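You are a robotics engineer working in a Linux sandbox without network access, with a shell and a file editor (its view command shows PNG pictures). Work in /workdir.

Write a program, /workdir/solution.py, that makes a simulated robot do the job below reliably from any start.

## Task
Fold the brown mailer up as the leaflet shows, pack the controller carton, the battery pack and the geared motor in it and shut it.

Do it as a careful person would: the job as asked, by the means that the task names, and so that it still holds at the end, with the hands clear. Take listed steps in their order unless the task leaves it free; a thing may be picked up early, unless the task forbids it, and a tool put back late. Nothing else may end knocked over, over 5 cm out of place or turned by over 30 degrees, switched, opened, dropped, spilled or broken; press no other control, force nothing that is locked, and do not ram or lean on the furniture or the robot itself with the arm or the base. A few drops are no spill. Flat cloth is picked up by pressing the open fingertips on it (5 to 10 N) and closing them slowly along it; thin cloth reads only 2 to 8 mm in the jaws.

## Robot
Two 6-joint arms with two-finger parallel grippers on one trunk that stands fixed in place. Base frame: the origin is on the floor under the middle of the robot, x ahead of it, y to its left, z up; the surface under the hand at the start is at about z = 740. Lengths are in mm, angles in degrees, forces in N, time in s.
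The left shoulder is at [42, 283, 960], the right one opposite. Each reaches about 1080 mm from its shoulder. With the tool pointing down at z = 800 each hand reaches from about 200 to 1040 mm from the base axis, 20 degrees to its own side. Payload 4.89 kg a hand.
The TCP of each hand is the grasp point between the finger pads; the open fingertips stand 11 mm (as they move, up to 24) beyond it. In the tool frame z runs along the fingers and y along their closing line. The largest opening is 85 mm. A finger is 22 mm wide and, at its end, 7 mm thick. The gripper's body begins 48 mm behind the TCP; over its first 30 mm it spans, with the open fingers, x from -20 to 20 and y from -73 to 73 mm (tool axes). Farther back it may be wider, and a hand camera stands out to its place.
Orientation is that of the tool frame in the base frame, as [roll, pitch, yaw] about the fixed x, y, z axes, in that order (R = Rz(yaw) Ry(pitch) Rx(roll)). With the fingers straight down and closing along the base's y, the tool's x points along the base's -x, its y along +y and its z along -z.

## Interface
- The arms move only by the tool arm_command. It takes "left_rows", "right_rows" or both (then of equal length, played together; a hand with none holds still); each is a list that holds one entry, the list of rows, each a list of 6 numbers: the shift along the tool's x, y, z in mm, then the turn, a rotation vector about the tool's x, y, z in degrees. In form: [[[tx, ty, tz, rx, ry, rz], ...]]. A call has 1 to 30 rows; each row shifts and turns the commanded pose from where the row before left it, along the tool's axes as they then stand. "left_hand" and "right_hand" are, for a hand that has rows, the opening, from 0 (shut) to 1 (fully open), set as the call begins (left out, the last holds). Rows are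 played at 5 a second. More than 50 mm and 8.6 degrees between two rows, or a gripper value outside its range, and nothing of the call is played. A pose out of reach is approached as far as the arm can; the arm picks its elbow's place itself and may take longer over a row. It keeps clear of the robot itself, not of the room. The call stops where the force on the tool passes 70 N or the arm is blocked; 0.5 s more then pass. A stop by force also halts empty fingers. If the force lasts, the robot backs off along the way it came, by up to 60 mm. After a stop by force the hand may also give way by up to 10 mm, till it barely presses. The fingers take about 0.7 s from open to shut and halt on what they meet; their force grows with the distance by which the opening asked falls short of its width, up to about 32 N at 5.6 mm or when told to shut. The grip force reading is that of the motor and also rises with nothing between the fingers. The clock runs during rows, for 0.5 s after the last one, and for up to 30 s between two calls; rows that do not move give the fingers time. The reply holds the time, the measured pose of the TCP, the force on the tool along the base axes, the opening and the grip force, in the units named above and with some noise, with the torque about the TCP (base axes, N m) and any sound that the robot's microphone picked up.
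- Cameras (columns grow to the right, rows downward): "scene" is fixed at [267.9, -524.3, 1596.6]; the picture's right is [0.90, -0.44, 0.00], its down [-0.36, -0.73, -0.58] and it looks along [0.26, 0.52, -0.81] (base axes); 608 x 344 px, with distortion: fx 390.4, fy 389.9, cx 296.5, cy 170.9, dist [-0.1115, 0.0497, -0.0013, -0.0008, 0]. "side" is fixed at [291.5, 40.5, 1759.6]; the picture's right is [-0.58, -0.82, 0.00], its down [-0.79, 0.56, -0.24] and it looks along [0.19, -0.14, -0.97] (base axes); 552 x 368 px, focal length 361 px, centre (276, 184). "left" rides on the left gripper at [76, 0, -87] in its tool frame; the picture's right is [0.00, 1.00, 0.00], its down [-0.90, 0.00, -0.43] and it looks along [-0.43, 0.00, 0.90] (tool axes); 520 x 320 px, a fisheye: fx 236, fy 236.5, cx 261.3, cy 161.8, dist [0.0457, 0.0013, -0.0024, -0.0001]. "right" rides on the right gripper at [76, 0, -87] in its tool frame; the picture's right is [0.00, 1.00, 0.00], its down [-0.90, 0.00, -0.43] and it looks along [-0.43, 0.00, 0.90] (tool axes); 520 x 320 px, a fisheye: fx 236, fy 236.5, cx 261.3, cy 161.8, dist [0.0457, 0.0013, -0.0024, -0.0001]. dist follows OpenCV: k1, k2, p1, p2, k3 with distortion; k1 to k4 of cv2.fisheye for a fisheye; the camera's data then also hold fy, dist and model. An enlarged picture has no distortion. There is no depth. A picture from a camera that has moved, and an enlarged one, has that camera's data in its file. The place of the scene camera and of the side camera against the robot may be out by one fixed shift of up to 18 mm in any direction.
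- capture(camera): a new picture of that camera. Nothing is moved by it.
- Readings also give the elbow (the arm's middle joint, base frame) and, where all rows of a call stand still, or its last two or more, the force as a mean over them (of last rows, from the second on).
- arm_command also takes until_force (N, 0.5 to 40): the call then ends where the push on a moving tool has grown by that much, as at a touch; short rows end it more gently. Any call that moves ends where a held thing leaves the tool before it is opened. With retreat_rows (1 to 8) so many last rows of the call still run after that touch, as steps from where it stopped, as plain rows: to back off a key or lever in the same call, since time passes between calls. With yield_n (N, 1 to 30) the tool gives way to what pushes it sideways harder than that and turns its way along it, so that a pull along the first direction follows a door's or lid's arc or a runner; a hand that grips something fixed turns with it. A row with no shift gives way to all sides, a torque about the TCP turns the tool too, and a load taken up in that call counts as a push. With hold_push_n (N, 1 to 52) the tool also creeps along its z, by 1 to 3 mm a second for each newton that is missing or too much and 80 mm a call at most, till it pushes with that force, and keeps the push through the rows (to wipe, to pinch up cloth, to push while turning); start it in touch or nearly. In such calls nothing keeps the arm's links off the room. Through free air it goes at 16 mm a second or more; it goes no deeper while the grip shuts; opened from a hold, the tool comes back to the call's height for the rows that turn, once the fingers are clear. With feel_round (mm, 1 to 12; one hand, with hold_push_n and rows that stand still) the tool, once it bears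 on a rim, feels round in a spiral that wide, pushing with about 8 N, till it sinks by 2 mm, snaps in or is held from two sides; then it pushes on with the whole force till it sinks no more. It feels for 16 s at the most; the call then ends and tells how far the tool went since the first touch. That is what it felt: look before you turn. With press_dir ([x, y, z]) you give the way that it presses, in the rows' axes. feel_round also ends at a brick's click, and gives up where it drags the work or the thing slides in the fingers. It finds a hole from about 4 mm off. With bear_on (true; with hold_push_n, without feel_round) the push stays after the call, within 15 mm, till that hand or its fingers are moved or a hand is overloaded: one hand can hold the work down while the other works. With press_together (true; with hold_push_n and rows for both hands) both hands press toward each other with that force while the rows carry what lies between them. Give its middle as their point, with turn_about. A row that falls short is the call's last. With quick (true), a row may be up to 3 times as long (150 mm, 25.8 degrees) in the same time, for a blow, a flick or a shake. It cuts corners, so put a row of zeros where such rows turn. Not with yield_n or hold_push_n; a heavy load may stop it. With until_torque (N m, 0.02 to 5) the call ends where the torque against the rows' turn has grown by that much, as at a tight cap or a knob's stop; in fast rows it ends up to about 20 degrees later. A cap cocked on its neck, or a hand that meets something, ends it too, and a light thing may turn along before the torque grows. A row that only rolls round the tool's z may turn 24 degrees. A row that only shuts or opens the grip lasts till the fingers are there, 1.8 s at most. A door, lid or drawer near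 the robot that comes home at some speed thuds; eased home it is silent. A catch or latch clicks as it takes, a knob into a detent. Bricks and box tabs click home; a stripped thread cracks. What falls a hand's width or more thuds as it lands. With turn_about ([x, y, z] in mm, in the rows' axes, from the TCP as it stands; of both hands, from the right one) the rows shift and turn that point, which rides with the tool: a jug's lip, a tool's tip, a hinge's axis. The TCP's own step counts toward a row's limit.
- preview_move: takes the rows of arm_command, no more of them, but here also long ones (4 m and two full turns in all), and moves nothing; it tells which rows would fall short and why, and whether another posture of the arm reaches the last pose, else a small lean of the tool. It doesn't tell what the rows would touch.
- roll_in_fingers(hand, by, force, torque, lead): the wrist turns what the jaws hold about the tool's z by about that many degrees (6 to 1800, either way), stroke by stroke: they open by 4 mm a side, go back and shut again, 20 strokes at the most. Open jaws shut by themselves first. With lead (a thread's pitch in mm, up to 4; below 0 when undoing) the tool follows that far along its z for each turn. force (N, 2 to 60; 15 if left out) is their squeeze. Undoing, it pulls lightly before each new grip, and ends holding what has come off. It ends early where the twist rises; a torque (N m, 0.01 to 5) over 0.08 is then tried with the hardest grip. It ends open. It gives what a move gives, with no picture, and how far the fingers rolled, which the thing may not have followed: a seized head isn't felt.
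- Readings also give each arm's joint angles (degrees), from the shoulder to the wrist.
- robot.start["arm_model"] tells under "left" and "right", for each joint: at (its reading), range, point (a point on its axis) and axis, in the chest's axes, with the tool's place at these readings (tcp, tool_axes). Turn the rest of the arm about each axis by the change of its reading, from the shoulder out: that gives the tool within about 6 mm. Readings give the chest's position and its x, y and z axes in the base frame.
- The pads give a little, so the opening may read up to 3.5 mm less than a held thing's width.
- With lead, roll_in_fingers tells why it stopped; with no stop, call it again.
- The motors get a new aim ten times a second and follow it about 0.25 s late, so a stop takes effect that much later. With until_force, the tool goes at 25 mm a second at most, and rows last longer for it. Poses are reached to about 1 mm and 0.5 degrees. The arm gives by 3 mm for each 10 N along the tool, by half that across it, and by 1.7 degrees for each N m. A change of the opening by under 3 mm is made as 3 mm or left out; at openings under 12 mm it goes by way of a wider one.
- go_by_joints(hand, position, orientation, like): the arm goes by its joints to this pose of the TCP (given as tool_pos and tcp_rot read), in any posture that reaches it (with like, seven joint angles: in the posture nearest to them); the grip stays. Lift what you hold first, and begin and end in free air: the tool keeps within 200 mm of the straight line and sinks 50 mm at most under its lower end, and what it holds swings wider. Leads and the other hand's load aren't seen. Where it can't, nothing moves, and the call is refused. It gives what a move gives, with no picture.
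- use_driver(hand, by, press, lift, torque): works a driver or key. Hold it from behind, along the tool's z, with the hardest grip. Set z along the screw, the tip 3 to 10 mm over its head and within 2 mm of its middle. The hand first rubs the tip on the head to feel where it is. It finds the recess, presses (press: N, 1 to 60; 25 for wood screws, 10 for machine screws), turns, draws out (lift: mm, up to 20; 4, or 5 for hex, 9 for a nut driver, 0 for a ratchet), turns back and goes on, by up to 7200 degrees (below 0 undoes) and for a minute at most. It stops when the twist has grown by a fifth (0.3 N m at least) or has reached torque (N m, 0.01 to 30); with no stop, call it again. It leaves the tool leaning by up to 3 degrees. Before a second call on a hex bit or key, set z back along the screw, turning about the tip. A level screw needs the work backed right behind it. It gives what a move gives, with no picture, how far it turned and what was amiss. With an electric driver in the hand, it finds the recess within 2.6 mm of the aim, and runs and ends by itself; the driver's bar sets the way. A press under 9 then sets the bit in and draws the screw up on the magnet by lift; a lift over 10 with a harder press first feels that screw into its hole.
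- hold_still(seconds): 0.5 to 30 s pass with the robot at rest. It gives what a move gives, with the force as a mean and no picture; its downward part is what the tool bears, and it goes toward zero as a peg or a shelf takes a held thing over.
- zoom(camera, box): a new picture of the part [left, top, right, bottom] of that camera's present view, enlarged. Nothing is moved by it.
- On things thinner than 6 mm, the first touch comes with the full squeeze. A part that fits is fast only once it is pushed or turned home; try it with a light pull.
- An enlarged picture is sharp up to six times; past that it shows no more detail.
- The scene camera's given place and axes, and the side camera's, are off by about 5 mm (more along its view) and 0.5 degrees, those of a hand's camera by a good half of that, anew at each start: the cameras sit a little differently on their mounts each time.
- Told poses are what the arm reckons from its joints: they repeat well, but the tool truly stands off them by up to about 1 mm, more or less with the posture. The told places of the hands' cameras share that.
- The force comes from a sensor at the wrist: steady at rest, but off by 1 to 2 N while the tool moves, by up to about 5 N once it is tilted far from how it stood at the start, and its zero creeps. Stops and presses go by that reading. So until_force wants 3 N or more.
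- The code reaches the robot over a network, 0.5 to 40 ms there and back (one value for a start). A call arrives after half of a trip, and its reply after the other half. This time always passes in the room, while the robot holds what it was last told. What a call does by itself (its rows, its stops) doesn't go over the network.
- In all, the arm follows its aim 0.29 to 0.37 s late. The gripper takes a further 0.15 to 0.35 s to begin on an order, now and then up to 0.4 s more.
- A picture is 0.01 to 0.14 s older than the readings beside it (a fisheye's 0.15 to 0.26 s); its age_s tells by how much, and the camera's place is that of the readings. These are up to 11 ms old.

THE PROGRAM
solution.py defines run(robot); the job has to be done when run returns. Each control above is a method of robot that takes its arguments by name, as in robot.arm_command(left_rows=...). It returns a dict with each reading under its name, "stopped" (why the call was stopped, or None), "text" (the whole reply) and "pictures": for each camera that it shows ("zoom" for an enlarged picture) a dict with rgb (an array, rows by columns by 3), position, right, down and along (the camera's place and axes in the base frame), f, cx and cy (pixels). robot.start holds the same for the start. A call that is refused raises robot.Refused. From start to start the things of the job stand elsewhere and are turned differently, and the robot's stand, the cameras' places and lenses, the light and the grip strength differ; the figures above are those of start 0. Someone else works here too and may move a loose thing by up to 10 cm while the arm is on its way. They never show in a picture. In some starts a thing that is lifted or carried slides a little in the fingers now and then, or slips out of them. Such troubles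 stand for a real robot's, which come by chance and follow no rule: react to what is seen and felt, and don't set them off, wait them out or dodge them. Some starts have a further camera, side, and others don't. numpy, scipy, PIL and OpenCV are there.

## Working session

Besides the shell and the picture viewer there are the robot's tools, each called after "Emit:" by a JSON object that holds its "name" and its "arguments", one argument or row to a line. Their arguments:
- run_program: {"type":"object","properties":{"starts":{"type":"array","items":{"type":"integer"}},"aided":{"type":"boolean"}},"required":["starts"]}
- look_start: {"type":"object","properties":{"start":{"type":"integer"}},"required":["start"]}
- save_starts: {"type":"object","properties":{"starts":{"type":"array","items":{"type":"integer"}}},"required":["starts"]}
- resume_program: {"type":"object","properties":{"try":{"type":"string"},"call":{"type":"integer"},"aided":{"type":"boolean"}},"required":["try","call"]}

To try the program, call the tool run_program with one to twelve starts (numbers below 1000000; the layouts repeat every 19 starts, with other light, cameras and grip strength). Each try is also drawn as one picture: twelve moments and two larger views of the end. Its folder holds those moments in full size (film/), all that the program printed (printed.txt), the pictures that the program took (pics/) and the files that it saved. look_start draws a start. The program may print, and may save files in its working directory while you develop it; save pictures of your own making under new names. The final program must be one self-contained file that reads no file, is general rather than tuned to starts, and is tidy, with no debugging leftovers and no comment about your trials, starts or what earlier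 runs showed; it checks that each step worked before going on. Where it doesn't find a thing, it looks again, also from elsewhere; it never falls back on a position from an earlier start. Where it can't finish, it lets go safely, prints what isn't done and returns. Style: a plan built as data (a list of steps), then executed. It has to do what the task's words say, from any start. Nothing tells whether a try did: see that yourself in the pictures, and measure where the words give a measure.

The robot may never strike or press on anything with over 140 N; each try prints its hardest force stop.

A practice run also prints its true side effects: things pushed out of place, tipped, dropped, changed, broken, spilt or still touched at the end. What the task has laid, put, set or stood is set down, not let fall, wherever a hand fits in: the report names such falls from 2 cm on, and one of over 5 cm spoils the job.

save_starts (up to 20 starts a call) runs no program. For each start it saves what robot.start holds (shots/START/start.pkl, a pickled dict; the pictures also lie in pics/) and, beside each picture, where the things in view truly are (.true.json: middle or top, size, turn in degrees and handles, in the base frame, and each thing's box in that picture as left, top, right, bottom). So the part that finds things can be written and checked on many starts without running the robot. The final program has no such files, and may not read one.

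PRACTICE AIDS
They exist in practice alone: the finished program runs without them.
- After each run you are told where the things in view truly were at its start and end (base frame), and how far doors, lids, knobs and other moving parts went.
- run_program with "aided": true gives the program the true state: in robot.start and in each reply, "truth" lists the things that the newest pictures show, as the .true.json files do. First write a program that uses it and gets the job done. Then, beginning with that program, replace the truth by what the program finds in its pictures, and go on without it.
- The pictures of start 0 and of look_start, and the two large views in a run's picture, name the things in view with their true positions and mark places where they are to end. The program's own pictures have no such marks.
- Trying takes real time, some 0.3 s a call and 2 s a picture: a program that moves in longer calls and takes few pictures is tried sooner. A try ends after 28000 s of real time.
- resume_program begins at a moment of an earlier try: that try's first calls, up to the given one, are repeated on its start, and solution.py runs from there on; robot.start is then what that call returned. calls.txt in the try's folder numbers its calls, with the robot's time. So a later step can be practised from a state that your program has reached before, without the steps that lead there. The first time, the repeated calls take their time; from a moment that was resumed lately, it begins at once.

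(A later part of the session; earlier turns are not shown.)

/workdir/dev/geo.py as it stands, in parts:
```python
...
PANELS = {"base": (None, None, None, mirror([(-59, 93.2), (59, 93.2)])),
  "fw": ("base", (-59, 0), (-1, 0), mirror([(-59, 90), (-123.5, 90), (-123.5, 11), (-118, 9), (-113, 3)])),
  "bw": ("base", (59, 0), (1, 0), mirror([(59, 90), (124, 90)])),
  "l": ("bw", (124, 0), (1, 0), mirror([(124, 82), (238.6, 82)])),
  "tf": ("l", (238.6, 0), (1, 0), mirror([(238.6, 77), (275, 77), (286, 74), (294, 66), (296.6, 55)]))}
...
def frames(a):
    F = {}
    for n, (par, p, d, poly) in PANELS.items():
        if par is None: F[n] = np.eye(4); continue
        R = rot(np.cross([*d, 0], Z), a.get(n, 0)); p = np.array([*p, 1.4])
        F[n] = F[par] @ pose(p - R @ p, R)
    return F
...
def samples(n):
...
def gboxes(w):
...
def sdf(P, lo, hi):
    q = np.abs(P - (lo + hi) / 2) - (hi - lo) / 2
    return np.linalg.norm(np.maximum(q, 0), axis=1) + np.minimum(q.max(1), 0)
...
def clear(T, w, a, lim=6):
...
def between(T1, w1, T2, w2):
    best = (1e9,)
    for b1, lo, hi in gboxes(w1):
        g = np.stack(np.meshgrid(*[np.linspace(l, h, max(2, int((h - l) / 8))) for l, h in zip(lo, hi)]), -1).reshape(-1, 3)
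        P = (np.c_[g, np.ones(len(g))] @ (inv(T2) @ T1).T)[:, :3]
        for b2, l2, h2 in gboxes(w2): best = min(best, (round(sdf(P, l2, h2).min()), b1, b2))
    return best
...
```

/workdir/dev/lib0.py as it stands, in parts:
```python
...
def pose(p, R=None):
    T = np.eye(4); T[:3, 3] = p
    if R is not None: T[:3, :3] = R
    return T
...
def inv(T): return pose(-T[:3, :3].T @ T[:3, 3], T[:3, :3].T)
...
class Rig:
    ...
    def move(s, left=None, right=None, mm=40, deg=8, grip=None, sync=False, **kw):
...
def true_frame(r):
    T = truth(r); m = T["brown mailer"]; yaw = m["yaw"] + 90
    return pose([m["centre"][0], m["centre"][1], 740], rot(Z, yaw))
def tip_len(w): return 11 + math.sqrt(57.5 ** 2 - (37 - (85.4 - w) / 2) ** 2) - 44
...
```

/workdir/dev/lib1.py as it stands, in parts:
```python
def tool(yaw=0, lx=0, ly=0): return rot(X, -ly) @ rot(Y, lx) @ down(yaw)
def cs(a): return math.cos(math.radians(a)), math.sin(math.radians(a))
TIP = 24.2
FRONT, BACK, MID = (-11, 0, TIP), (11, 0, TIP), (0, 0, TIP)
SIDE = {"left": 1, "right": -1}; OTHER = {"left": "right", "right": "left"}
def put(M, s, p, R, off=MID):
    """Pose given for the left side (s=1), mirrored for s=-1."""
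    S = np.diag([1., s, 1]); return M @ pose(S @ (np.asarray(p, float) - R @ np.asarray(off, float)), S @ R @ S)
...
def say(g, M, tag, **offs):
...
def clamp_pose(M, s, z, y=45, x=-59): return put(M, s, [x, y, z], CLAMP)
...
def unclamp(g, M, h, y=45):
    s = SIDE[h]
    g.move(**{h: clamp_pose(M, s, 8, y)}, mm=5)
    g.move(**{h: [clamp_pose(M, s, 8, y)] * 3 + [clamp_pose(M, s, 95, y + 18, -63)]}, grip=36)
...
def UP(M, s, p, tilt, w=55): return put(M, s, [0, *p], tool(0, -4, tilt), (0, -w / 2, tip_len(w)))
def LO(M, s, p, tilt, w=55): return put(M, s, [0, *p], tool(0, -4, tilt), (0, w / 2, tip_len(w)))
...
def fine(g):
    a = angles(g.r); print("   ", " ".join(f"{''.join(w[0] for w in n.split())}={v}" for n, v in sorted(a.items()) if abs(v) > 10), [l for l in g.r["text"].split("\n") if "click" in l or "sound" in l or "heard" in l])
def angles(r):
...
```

```bash
cd /workdir/dev; tail -1 ../runs/044_start2/calls.txt; cat > e26.py <<'E'
def main(g):
    M = true_frame(g.r); h = "left"; s = 1; L = lambda *a: LO(M, s, *a); fine(g)
    g.move(left=[pose([0, 0, 60]) @ g.cmd[h]]); fine(g)
    P = lambda z: put(M, s, [0, 88, z], tool(0, -4))
    g.move(left=[P(90), P(90), P(75)], grip=0)
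    for z in (68, 66, 64, 62, 59, 56):
        g.move(left=P(z), mm=3); say(g, M, z, left=MID); fine(g)
    g.move(left=[P(70), P(100)]); say(g, M, "off", left=MID); fine(g)
    g.move(right=[g.cmd["right"]] * 4, grip=30); fine(g)
    g.move(right=pose([0, 0, 80]) @ g.cmd["right"]); fine(g)
E
cat lib0.py lib1.py e26.py > ../solution.py
```

```text
119 223.1 s arm_command
```

Emit:
{"name": "resume_program", "arguments": {
  "try": "runs/044_start2",
  "call": 119,
  "aided": true
}}

```text
start 2: the program ran to its end; ended at 235 s after 11 calls; force stops 0; side effects: none; picture: runs/045_start2/film.png
truly, at the start (base frame, mm): brown mailer middle [572.0, -88.0, 741.0], turned -75.0 degrees; controller carton middle [687.0, -424.0, 749.0], turned -174.0 degrees; brown mailer inside top [576.0, -87.0, 743.0], turned -75.0 degrees; battery pack middle [575.0, 381.0, 749.0], turned 36.0 degrees; geared motor middle [817.0, 127.0, 749.0], turned 99.0 degrees; brown mailer right wall top middle [615.0, -244.0, 741.0], turned to 0.0 degrees (shut 90.0, open 0.0); brown mailer right inner wall middle [624.0, -278.0, 741.0], turned to 0.0 degrees (shut 90.0, open 0.0); brown mailer right outer wall middle [605.0, -210.0, 741.0], turned to -0.0 degrees (shut 90.0, open 0.0); brown mailer right front ear middle [516.0, -224.0, 741.0], turned to -0.0 degrees (shut 90.0, open 0.0); brown mailer right back ear middle [690.0, -176.0, 741.0], turned to 0.0 degrees (shut 90.0, open 0.0); brown mailer front wall middle [484.0, -113.0, 741.0], turned to 0.0 degrees (shut 90.0, open 0.0); brown mailer right lid wing middle [775.0, -142.0, 741.0], turned to 0.0 degrees (shut 90.0, open 0.0); brown mailer back wall middle [660.0, -64.0, 741.0], turned to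 -0.0 degrees (shut 90.0, open 0.0); brown mailer left inner wall middle [519.0, 102.0, 741.0], turned to 0.0 degrees (shut 90.0, open 0.0); brown mailer left back ear middle [628.0, 48.0, 741.0], turned to 0.0 degrees (shut 90.0, open 0.0); brown mailer left wall top middle [529.0, 68.0, 741.0], turned to 0.0 degrees (shut 90.0, open 0.0)
truly, at the end (base frame, mm): brown mailer middle [551.0, -95.0, 741.0], turned -74.0 degrees; controller carton middle [687.0, -424.0, 749.0], turned -174.0 degrees; brown mailer inside top [555.0, -94.0, 743.0], turned -74.0 degrees; battery pack middle [575.0, 381.0, 749.0], turned 36.0 degrees; geared motor middle [817.0, 127.0, 749.0], turned 99.0 degrees; brown mailer left wall top middle [526.0, -8.0, 806.0], turned to 92.3 degrees (shut 90.0, open 0.0); brown mailer left lid wing middle [576.0, 23.0, 864.0], turned to 0.4 degrees (shut 90.0, open 0.0); brown mailer right lid wing middle [634.0, -181.0, 864.0], turned to -0.6 degrees (shut 90.0, open 0.0); brown mailer left inner wall middle [527.0, -12.0, 774.0], turned to 87.1 degrees (shut 90.0, open 0.0); brown mailer left outer wall middle [525.0, -5.0, 774.0], turned to 89.6 degrees (shut 90.0, open 0.0); brown mailer left front ear middle [493.0, -18.0, 774.0], turned to 89.5 degrees (shut 90.0, open 0.0); brown mailer right front ear middle [543.0, -192.0, 774.0], turned to 87.4 degrees (shut 90.0, open 0.0); brown mailer left back ear middle [559.0, 1.0, 774.0], turned to 89.5 degrees (shut 90.0, open 0.0); brown mailer right back ear middle [610.0, -174.0, 774.0], turned to 84.2 degrees (shut 90.0, open 0.0); brown mailer lid middle [605.0, -79.0, 864.0], turned to 8.8 degrees (shut 90.0, open 0.0); brown mailer right outer wall middle [586.0, -216.0, 744.0], turned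 to 4.7 degrees (shut 90.0, open 0.0)
truly, parts that move: brown mailer right wall top turns from 90 (shut) to 0 (open) degrees: 0 at the start, 0 to 1 on the way, 1 at the end; brown mailer right inner wall turns from 90 (shut) to 0 (open) degrees: 0 at the start, 0 to 0 on the way, 0 at the end; brown mailer right outer wall turns from 90 (shut) to 0 (open) degrees: -0 at the start, -0 to 5.1 on the way, 4.7 at the end; brown mailer right front ear turns from 90 (shut) to 0 (open) degrees: -0 at the start, -0 to 89.1 on the way, 87.4 at the end; brown mailer right back ear turns from 90 (shut) to 0 (open) degrees: 0 at the start, 0 to 89 on the way, 84.2 at the end; brown mailer front wall turns from 90 (shut) to 0 (open) degrees: 0 at the start, 0 to 87.4 on the way, 85.1 at the end; brown mailer right lid wing turns from 90 (shut) to 0 (open) degrees: 0 at the start, -0.6 to 0 on the way, -0.6 at the end; brown mailer back wall turns from 90 (shut) to 0 (open) degrees: -0 at the start, -0 to 85.2 on the way, 85.2 at the end
    bw=85.3 fw=85.0 lfe=89.5 liw=102.4 low=89.7 lwt=76.8 rbe=88.1 rfe=88.3 []
    bw=85.3 fw=85.0 lfe=89.5 liw=102.1 low=89.7 lwt=77.1 rbe=88.2 rfe=88.4 []
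226 68 l(-1,88,68) e[-1  0  0] F[-1  0  6] w0 | bw=85 fw=85 lfe=90 liw=99 low=90 lwt=80 l=8 rbe=88 rfe=89 row=5 @0,0,2,0 t0 heard: click, click
    bw=85.3 fw=85.0 lfe=89.5 liw=98.8 low=89.8 lwt=80.5 rbe=88.3 rfe=88.6 ['heard: click, click']
227 66 l(-1,87,68) e[-1 -1  2] F[-1  0 10] w0 | bw=85 fw=85 lfe=90 liw=99 low=90 lwt=80 l=8 rbe=88 rfe=89 row=5 @0,0,1,0 t0
    bw=85.3 fw=85.0 lfe=89.8 liw=98.7 low=90.2 lwt=80.5 rbe=88.4 rfe=88.6 []
228 64 l(-1,87,68) e[-1 -1  4] F[-3 -1 14] w0 | bw=85 fw=85 lfe=90 liw=99 low=90 lwt=81 l=8 rbe=88 rfe=89 row=5 @0,0,2,0 t0
    bw=85.3 fw=85.0 lfe=89.6 liw=98.7 low=90.0 lwt=80.6 rbe=88.4 rfe=88.6 []
229 62 l(-1,87,68) e[-1 -1  6] F[-4  0 17] w0 | bw=85 fw=85 lfe=90 liw=94 low=90 lwt=86 l=8 rbe=88 rfe=89 row=5 @0,0,2,0 t0
    bw=85.3 fw=85.0 lfe=89.9 liw=93.7 low=90.3 lwt=85.6 rbe=88.4 rfe=88.6 []
230 59 l(-1,87,66) e[-1 -1  7] F[-5  0 22] w0 | bw=85 fw=85 lfe=90 liw=87 low=90 lwt=93 l=8 rbe=88 rfe=89 row=5 @0,0,1,0 t0
    bw=85.3 fw=85.0 lfe=90.0 liw=87.3 low=90.4 lwt=93.1 rbe=88.4 rfe=88.7 []
231 56 l(-1,87,66) e[-1 -1 10] F[-6  3 30] w0 | bw=85 fw=85 lfe=90 liw=87 low=90 lwt=94 l=8 rbe=88 rfe=89 row=5 @0,0,1,0 t0
    bw=85.3 fw=85.1 lfe=90.1 liw=86.9 low=90.4 lwt=93.5 rbe=88.4 rfe=88.7 []
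232 off l(-1,88,97) e[-1  0 -3] F[-1 -1  0] w0 | bw=85 fw=85 lfe=90 liw=87 low=90 lwt=92 l=8 rbe=88 rfe=89 row=5 @0,0,2,0 t0
    bw=85.3 fw=85.1 lfe=89.5 liw=87.0 low=89.5 lwt=92.4 rbe=88.4 rfe=88.7 []
    bw=87.1 fw=87.6 lfe=89.5 liw=87.1 low=89.6 lwt=92.3 rbe=84.2 rfe=87.4 []
    bw=87.1 fw=87.6 lfe=89.5 liw=87.1 low=89.6 lwt=92.3 rbe=84.2 rfe=87.4 []
```

```bash
cd /workdir/dev; cat >> lib1.py <<'E'
def press_ears(g, M, h):
    s = SIDE[h]; P = lambda x, z, w: put(M, s, [x, 90, z], tool(-90), (0, 0, tip_len(w)))
    g.move(**{h: [P(-20, 140, 76), P(0, 100, 76), P(4, 74, 76)]}, grip=76)
    g.move(**{h: P(4, 63, 76)}, mm=4)
    g.move(**{h: [P(2, 60, 54)] * 2}, grip=54)
    g.move(**{h: [P(0, 53, 36)] * 2}, grip=36); say(g, M, "36", **{h: MID})
    return lambda: g.move(**{h: [P(0, 75, 36), P(-25, 140, 36)]})
def EARTIPS(M, s, z): return put(M, s, [0, 90.5, z], tool(0, -7), (0, 0, TIP - 15))
def lean_lid(g, M, h, y=-15):
    s = SIDE[h]; P = lambda a, dz=0: put(M, s, [59 + 100 * cs(a)[1] - 13, y, 66 + 100 * cs(a)[0] + dz], tool(0, -10, 30))
    g.move(**{h: [put(M, s, [-15, 90, 180], tool(-30, -10, 20)), P(-30)]}, grip=0)
    g.move(**{h: [P(a) for a in (-15, 0, 15, 30, 42, 52)]})
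    g.r = g.robot.hold_still(seconds=2); say(g, M, "lid", **{h: MID, OTHER[h]: MID})
    g.move(**{h: [P(35), P(15), P(-5), P(-25)]}); say(g, M, "lid free")
E
cat > e27.py <<'E'
def main(g):
    M = true_frame(g.r); h = "left"; o = "right"; g.cmd[o] = clamp_pose(M, -1, 0)
    g.move(left=[UP(M, 1, (220, 150), 25), put(M, 1, [-20, 200, 170], tool(-45))])
    unclamp(g, M, o); M = true_frame(g.r)
    E = lambda z: EARTIPS(M, -1, z)
    g.move(right=[put(M, -1, [-40, 110, 130], tool(-45, -7)), E(110)], grip=30)
    away = press_ears(g, M, h); fine(g)
    g.move(right=[E(60), E(35)], mm=25); g.move(right=[E(35)] * 5, grip=0); say(g, M, "pinched", right=MID); fine(g)
    away(); fine(g)
    for z in (31, 27, 23, 19):
        g.move(right=E(z), mm=4); say(g, M, z, right=MID); fine(g)
    lean_lid(g, M, h); fine(g)
    F = lambda z: put(M, 1, [0, 0, z], tool(0, 0, 28), (0, -7, TIP))
    g.move(left=[put(M, 1, [0, 45, 110], tool(0, 0, 28)), F(40), F(10)], mm=25); g.move(left=F(-12), mm=4); say(g, M, "floor", left=MID, right=MID)
    for z in (27, 32, 35, 37, 39, 41, 43, 45):
        g.move(right=E(z), mm=4); say(g, M, z, right=MID, left=MID); fine(g)
        if angles(g.r)["front wall"] < 86.8: break
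E
cat lib0.py lib1.py e27.py > ../solution.py; cat > t7.py <<'E'
from geo import *
exec(open('lib1.py').read())
M=np.eye(4)
a=dict(fw=91,bw=91,l=-25,lfe=85,lbe=85,rfe=90,rbe=90,low=45,lwt=3,liw=3,row=5)
B=EARTIPS(M,-1,27); print(clear(B,3,a))
for y,ly,lx in ((0,28,0),(0,20,0),(-10,28,0),(0,35,0),(10,25,0)):
    T=put(M,1,[0,y,3],tool(0,lx,ly),(0,-7,TIP)); print(y,ly,between(B,3,T,0),clear(T,0,a))
for A in (-30,-15,0,30,52):
    T=put(M, 1, [59 + 100 * cs(A)[1] - 13, -15, 66 + 100 * cs(A)[0]], tool(0, -10, 30)); print(A,between(B,3,T,0))
E
python t7.py
```

```text
rfe/tip:-0 rfe/fing:-0 rfe/link:-0 rbe/tip:-0 rbe/fing:-0 rbe/link:-0
0 28 (9, 'knuck', 'knuck') base/tip:-4 base/fing:-3 lfe/link:-5 lfe/palm:2 lfe/knuck:-12 lbe/link:-5 lbe/palm:2 lbe/knuck:-12 table/tip:-4
0 20 (-2, 'knuck', 'knuck') base/tip:-4 base/fing:-0 lfe/link:-1 lfe/knuck:-5 lbe/link:-2 lbe/knuck:-5 table/tip:-2
-10 28 (0, 'knuck', 'knuck') base/tip:-3 base/fing:-2 lfe/link:2 lfe/knuck:-7 lbe/link:2 lbe/knuck:-7 table/tip:-4
0 35 (20, 'knuck', 'knuck') base/tip:-2 base/fing:-4 l/aux:3 lfe/link:-6 lfe/palm:-7 lfe/knuck:-15 lbe/link:-6 lbe/palm:-7 lbe/knuck:-15 llw/aux:3 table/tip:-5
10 25 (14, 'knuck', 'knuck') base/tip:-3 base/fing:-1 lfe/link:-5 lfe/palm:-1 lfe/knuck:-7 lbe/link:-5 lbe/palm:-1 lbe/knuck:-7 table/tip:-3
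-30 (10, 'wrist', 'knuck')
-15 (9, 'wrist', 'knuck')
0 (10, 'wrist', 'knuck')
30 (45, 'wrist', 'knuck')
52 (56, 'wrist', 'cam')
```

```bash
cd /workdir; grep -h "held" runs/02[4-8]_*/printed.txt | cut -c1-200 | tail -14; echo; grep -H "fw=1[3-9][0-9]\|bw=1[34][0-9]" runs/0[01]*/printed.txt | cut -c6-190 | tail -32
```

```text
   stopped: stopped in row 2 (left hand): the held thing left the tool; 
108 ear held r(37,-62,32) e[0 0 2] F[ 0 -7  2] w0 | bw=76 fw=90 l=39 rbe=3 rlw=12 @3,7,1,2 t0
120 ear held r(-29,-109,66) e[ -1 -48  30] F[-1 -1  0] w0 | bw=58 fw=90 rbe=3 @2,4,2,1 t0
31 held r(-22,29,33) e[-2  1  2] F[-6  0  4] w0 | fw=138 lfe=-6 rfe=-6 @4,-1,1,-0 t0
90 held r(-96,30,92) e[-1  0  1] F[1 4 1] w3 l(-14,145,1) e[ 1 -1  9] F[-2 -2 25] w51 | bw=136 fw=80 lbe=-3 l=22 tf=-33 @0,-2,2,-0 t0
   stopped: stopped in row 3 (left hand): the held thing left the tool; the commanded pose is now the measured one
117 ear held r(38,-60,26) e[0 0 0] F[ 1 -3  1] w0 | bw=69 fw=90 l=12 rbe=146 @1,1,2,-0 t0
130 ear held r(-28,-62,26) e[0 0 0] F[ 1 -1  1] w0 | bw=68 fw=90 rbe=84 rfe=151 @1,1,2,-0 t0
158 ear held l(38,60,27) e[0 0 1] F[-1  0  2] w0 | bw=70 fw=90 lbe=147 l=12 rbe=84 rfe=87 @1,-0,2,-0 t0
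171 ear held l(-27,62,26) e[0 0 0] F[0 1 3] w0 | bw=70 fw=90 lbe=85 lfe=149 rbe=84 rfe=87 @1,-0,2,-0 t0
   stopped: stopped in row 3 (left hand): the held thing left the tool; the commanded pose is now the measured one

009_start15/printed.txt:-15 r p[-18.5  24.9  29.9] e[-3.5 -0.1 -0.1] F[-9.  -1.3  2.5] fw=137 lfe=-4 rfe=-4  
010_start15/printed.txt:150 r p[-21.8  24.8  32.4] e[-3.7 -0.2  5.7] F[-11.4  -0.8  15.1] fw=141 lfe=-6 liw=1 lwt=-1 rfe=-6  box [414.0, -99.0, 741.0] -88.0 tilt 0
010_start15/printed.txt:165 r p[-17.   25.   29.2] e[-4.  0. 14.] F[-16.4  -3.5  36. ] fw=145 lfe=-11 liw=1 lwt=-1 rfe=-11  box [417.0, -98.0, 741.0] -87.0 tilt 0
010_start15/printed.txt:178 r p[-14.7  25.3  27.4] e[0. 0. 0.] F[-4.  -1.1 11.8] fw=146 lfe=-20 rfe=-20  box [421.0, -98.0, 741.0] -86.0 tilt 0
010_start15/printed.txt:held r p[-11.6  25.5  17.3] e[1.4 0.5 2.1] F[ 2.   1.  13.1] fw=158 lfe=-62 rfe=-62  box [426.0, -97.0, 741.0] -85.0 tilt 0
```

```bash
cd /workdir/dev; cat > t7.py <<'E'
from geo import *
exec(open('lib1.py').read())
import itertools
M=np.eye(4)
a=dict(fw=90,bw=90,l=-25,lfe=85,lbe=85,rfe=90,rbe=90,low=45,lwt=3,liw=3,row=5)
F=frames(a); P=np.vstack([(samples(n)@F[n].T) for n in PANELS if n!="base"])
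def cloud(T,w):
    o=[]
    for b,lo,hi in gboxes(w):
        g=np.stack(np.meshgrid(*[np.linspace(l,h,max(2,int((h-l)/7))) for l,h in zip(lo,hi)]),-1).reshape(-1,3); o.append(np.c_[g,np.ones(len(g))]@T.T)
    return np.vstack(o)
def dist(C,T,w):
    Q=(C@inv(T).T)[:,:3]; Q=Q[(np.abs(Q[:,1])<110)&(np.abs(Q[:,0])<130)]
    return min((sdf(Q,lo,hi).min(),b) for b,lo,hi in gboxes(w)) if len(Q) else (99,'')
res=[]
for bl in (-4,):
  B=put(M,-1,[0,90.5,33],tool(0,bl),(0,0,TIP-15)); CB=cloud(B,3)
  for w in (0,50):
   for x,y,yaw,lx,ly in itertools.product((-15,0,15),(5,-10),(0,-25,-45,25,45,-65),(-10,0,10),(6,12,18,24)):
    R=tool(yaw,lx,ly); t=tip_len(w)
    offs=[np.array([i*11,j*(w/2+7),t]) for i in(-1,1) for j in(-1,1)]; off=min(offs,key=lambda o:(R@o)[2]); 
    T=put(M,1,[x,y,3],R,off)
    d1=dist(P,T,w); d2=dist(CB,T,w)
    res.append((min(d1[0]-1.4,d2[0]),w,x,y,yaw,lx,ly,d1,d2))
res.sort(key=lambda r:-r[0])
for y in (5,-10):
  for r in [r for r in res if r[3]==y][:7]: print(np.round(r[0],1),r[1:7],round(r[7][0]),r[7][1],round(r[8][0]),r[8][1])
E
time python t7.py
```

```text
5.9 (0, -15, 5, -45, 0, 24) 7 link 7 link
1.9 (0, 0, 5, -45, -10, 24) 3 cam 6 link
1.9 (0, 15, 5, 25, -10, 18) 5 knuck 2 knuck
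0.7 (0, -15, 5, -45, 0, 18) 2 link 1 aux
-0.4 (50, 15, 5, 45, 10, 6) 1 link 1 cam
-0.8 (50, -15, 5, -45, -10, 6) 1 link 1 knuck
-0.9 (0, -15, 5, 45, 10, 24) 1 link 2 knuck
-1.9 (0, 0, -10, -65, -10, 18) 2 link -2 aux
-1.9 (0, 15, -10, 45, 0, 24) -1 link 0 cam
-2.4 (0, -15, -10, -45, 0, 24) 0 link -2 link
-2.7 (50, -15, -10, -65, -10, 24) -1 palm 1 aux
-2.7 (0, 0, -10, -65, 0, 24) -1 knuck 2 aux
-3.2 (0, 0, -10, 45, 10, 24) -2 knuck 3 cam
-3.4 (0, 0, -10, -45, -10, 24) 0 cam -3 palm
real	0m12.273s
user	0m12.297s
sys	0m0.060s
```

```bash
cd /workdir/dev; cat > t7.py <<'E'
from geo import *
exec(open('lib1.py').read())
from scipy.optimize import minimize
M=np.eye(4)
Ps=[]
for ang in (92,86):
  a=dict(fw=ang,bw=ang,l=-25,lfe=85,lbe=85,rfe=90,rbe=90,low=45,lwt=3,liw=3,row=5)
  F=frames(a); Ps+=[(samples(n)@F[n].T) for n in PANELS if n!="base"]
P=np.vstack(Ps)
def cloud(T,w):
    o=[]
    for b,lo,hi in gboxes(w):
        g=np.stack(np.meshgrid(*[np.linspace(l,h,max(2,int((h-l)/7))) for l,h in zip(lo,hi)]),-1).reshape(-1,3); o.append(np.c_[g,np.ones(len(g))]@T.T)
    return np.vstack(o)
def dist(C,T,w):
    Q=(C@inv(T).T)[:,:3]; Q=Q[(np.abs(Q[:,1])<100)&(np.abs(Q[:,0])<125)]
    return min((sdf(Q,lo,hi).min(),b) for b,lo,hi in gboxes(w)) if len(Q) else (99,'')
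def ev(v,y,CB):
    x,yaw,lx,ly=v; R=tool(yaw,lx,ly)
    off=min([np.array([i*11,j*7,TIP]) for i in(-1,1) for j in(-1,1)],key=lambda o:(R@o)[2]); T=put(M,1,[x,y,3],R,off)
    return dist(P,T,0),dist(CB,T,0)
for bz in (27,38):
  CB=cloud(put(M,-1,[0,90.5,bz],tool(0,-3),(0,0,TIP-15)),3)
  for y in (0,10,20):
   for v0 in ((-15,-45,0,24),(15,45,0,24),(0,-80,0,25)):
    f=lambda v:-min(ev(v,y,CB)[0][0]-1.4,ev(v,y,CB)[1][0])
    r=minimize(f,v0,method="Nelder-Mead",options=dict(maxfev=90,initial_simplex=np.vstack([v0,np.array(v0)+np.diag([8,-12,6,5])])))
    print(bz,y,r.x,round(-r.fun,1),[d[1] for d in ev(r.x,y,CB)])
E
time python t7.py
```

```text
27 0 [-19.9 -43.1   3.2  27.8] 5.6 ['link', 'link']
27 0 [16.4 39.4 -4.2 27.4] 3.9 ['link', 'link']
27 0 [  9.8 -79.1  -4.8  23.7] -2.5 ['knuck', 'aux']
27 10 [ -9.2 -44.6  -3.   21.5] 5.7 ['link', 'link']
27 10 [17.2 38.5 -4.8 21.1] 4.2 ['link', 'link']
27 10 [ -8.4 -88.3   5.5  17.2] -0.8 ['link', 'aux']
27 20 [-20.5 -42.    6.5  15.1] 4.6 ['knuck', 'link']
27 20 [15.2 38.8 -4.2 14.4] 4.0 ['link', 'link']
27 20 [ -6.9 -81.8   4.3  20.4] -1.2 ['link', 'aux']
38 0 [-18.1 -44.2   2.9  27.8] 5.8 ['knuck', 'link']
38 0 [15.5 38.2 -3.5 26.5] 4.7 ['knuck', 'link']
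38 0 [  9.8 -79.1  -4.8  23.7] -2.5 ['knuck', 'aux']
38 10 [ -8.9 -43.7  -3.3  21.5] 6.3 ['link', 'knuck']
38 10 [17.5 36.2 -4.1 20.8] 4.5 ['link', 'knuck']
38 10 [ -8.4 -88.3   5.5  17.2] -0.8 ['link', 'aux']
38 20 [-19.2 -41.7   5.1  14.5] 5.1 ['link', 'knuck']
38 20 [14.2 38.2 -3.4 14.1] 4.3 ['knuck', 'knuck']
38 20 [ -6.9 -81.8   4.3  20.4] -1.2 ['link', 'aux']
real	1m9.963s
user	1m9.253s
sys	0m0.470s
```

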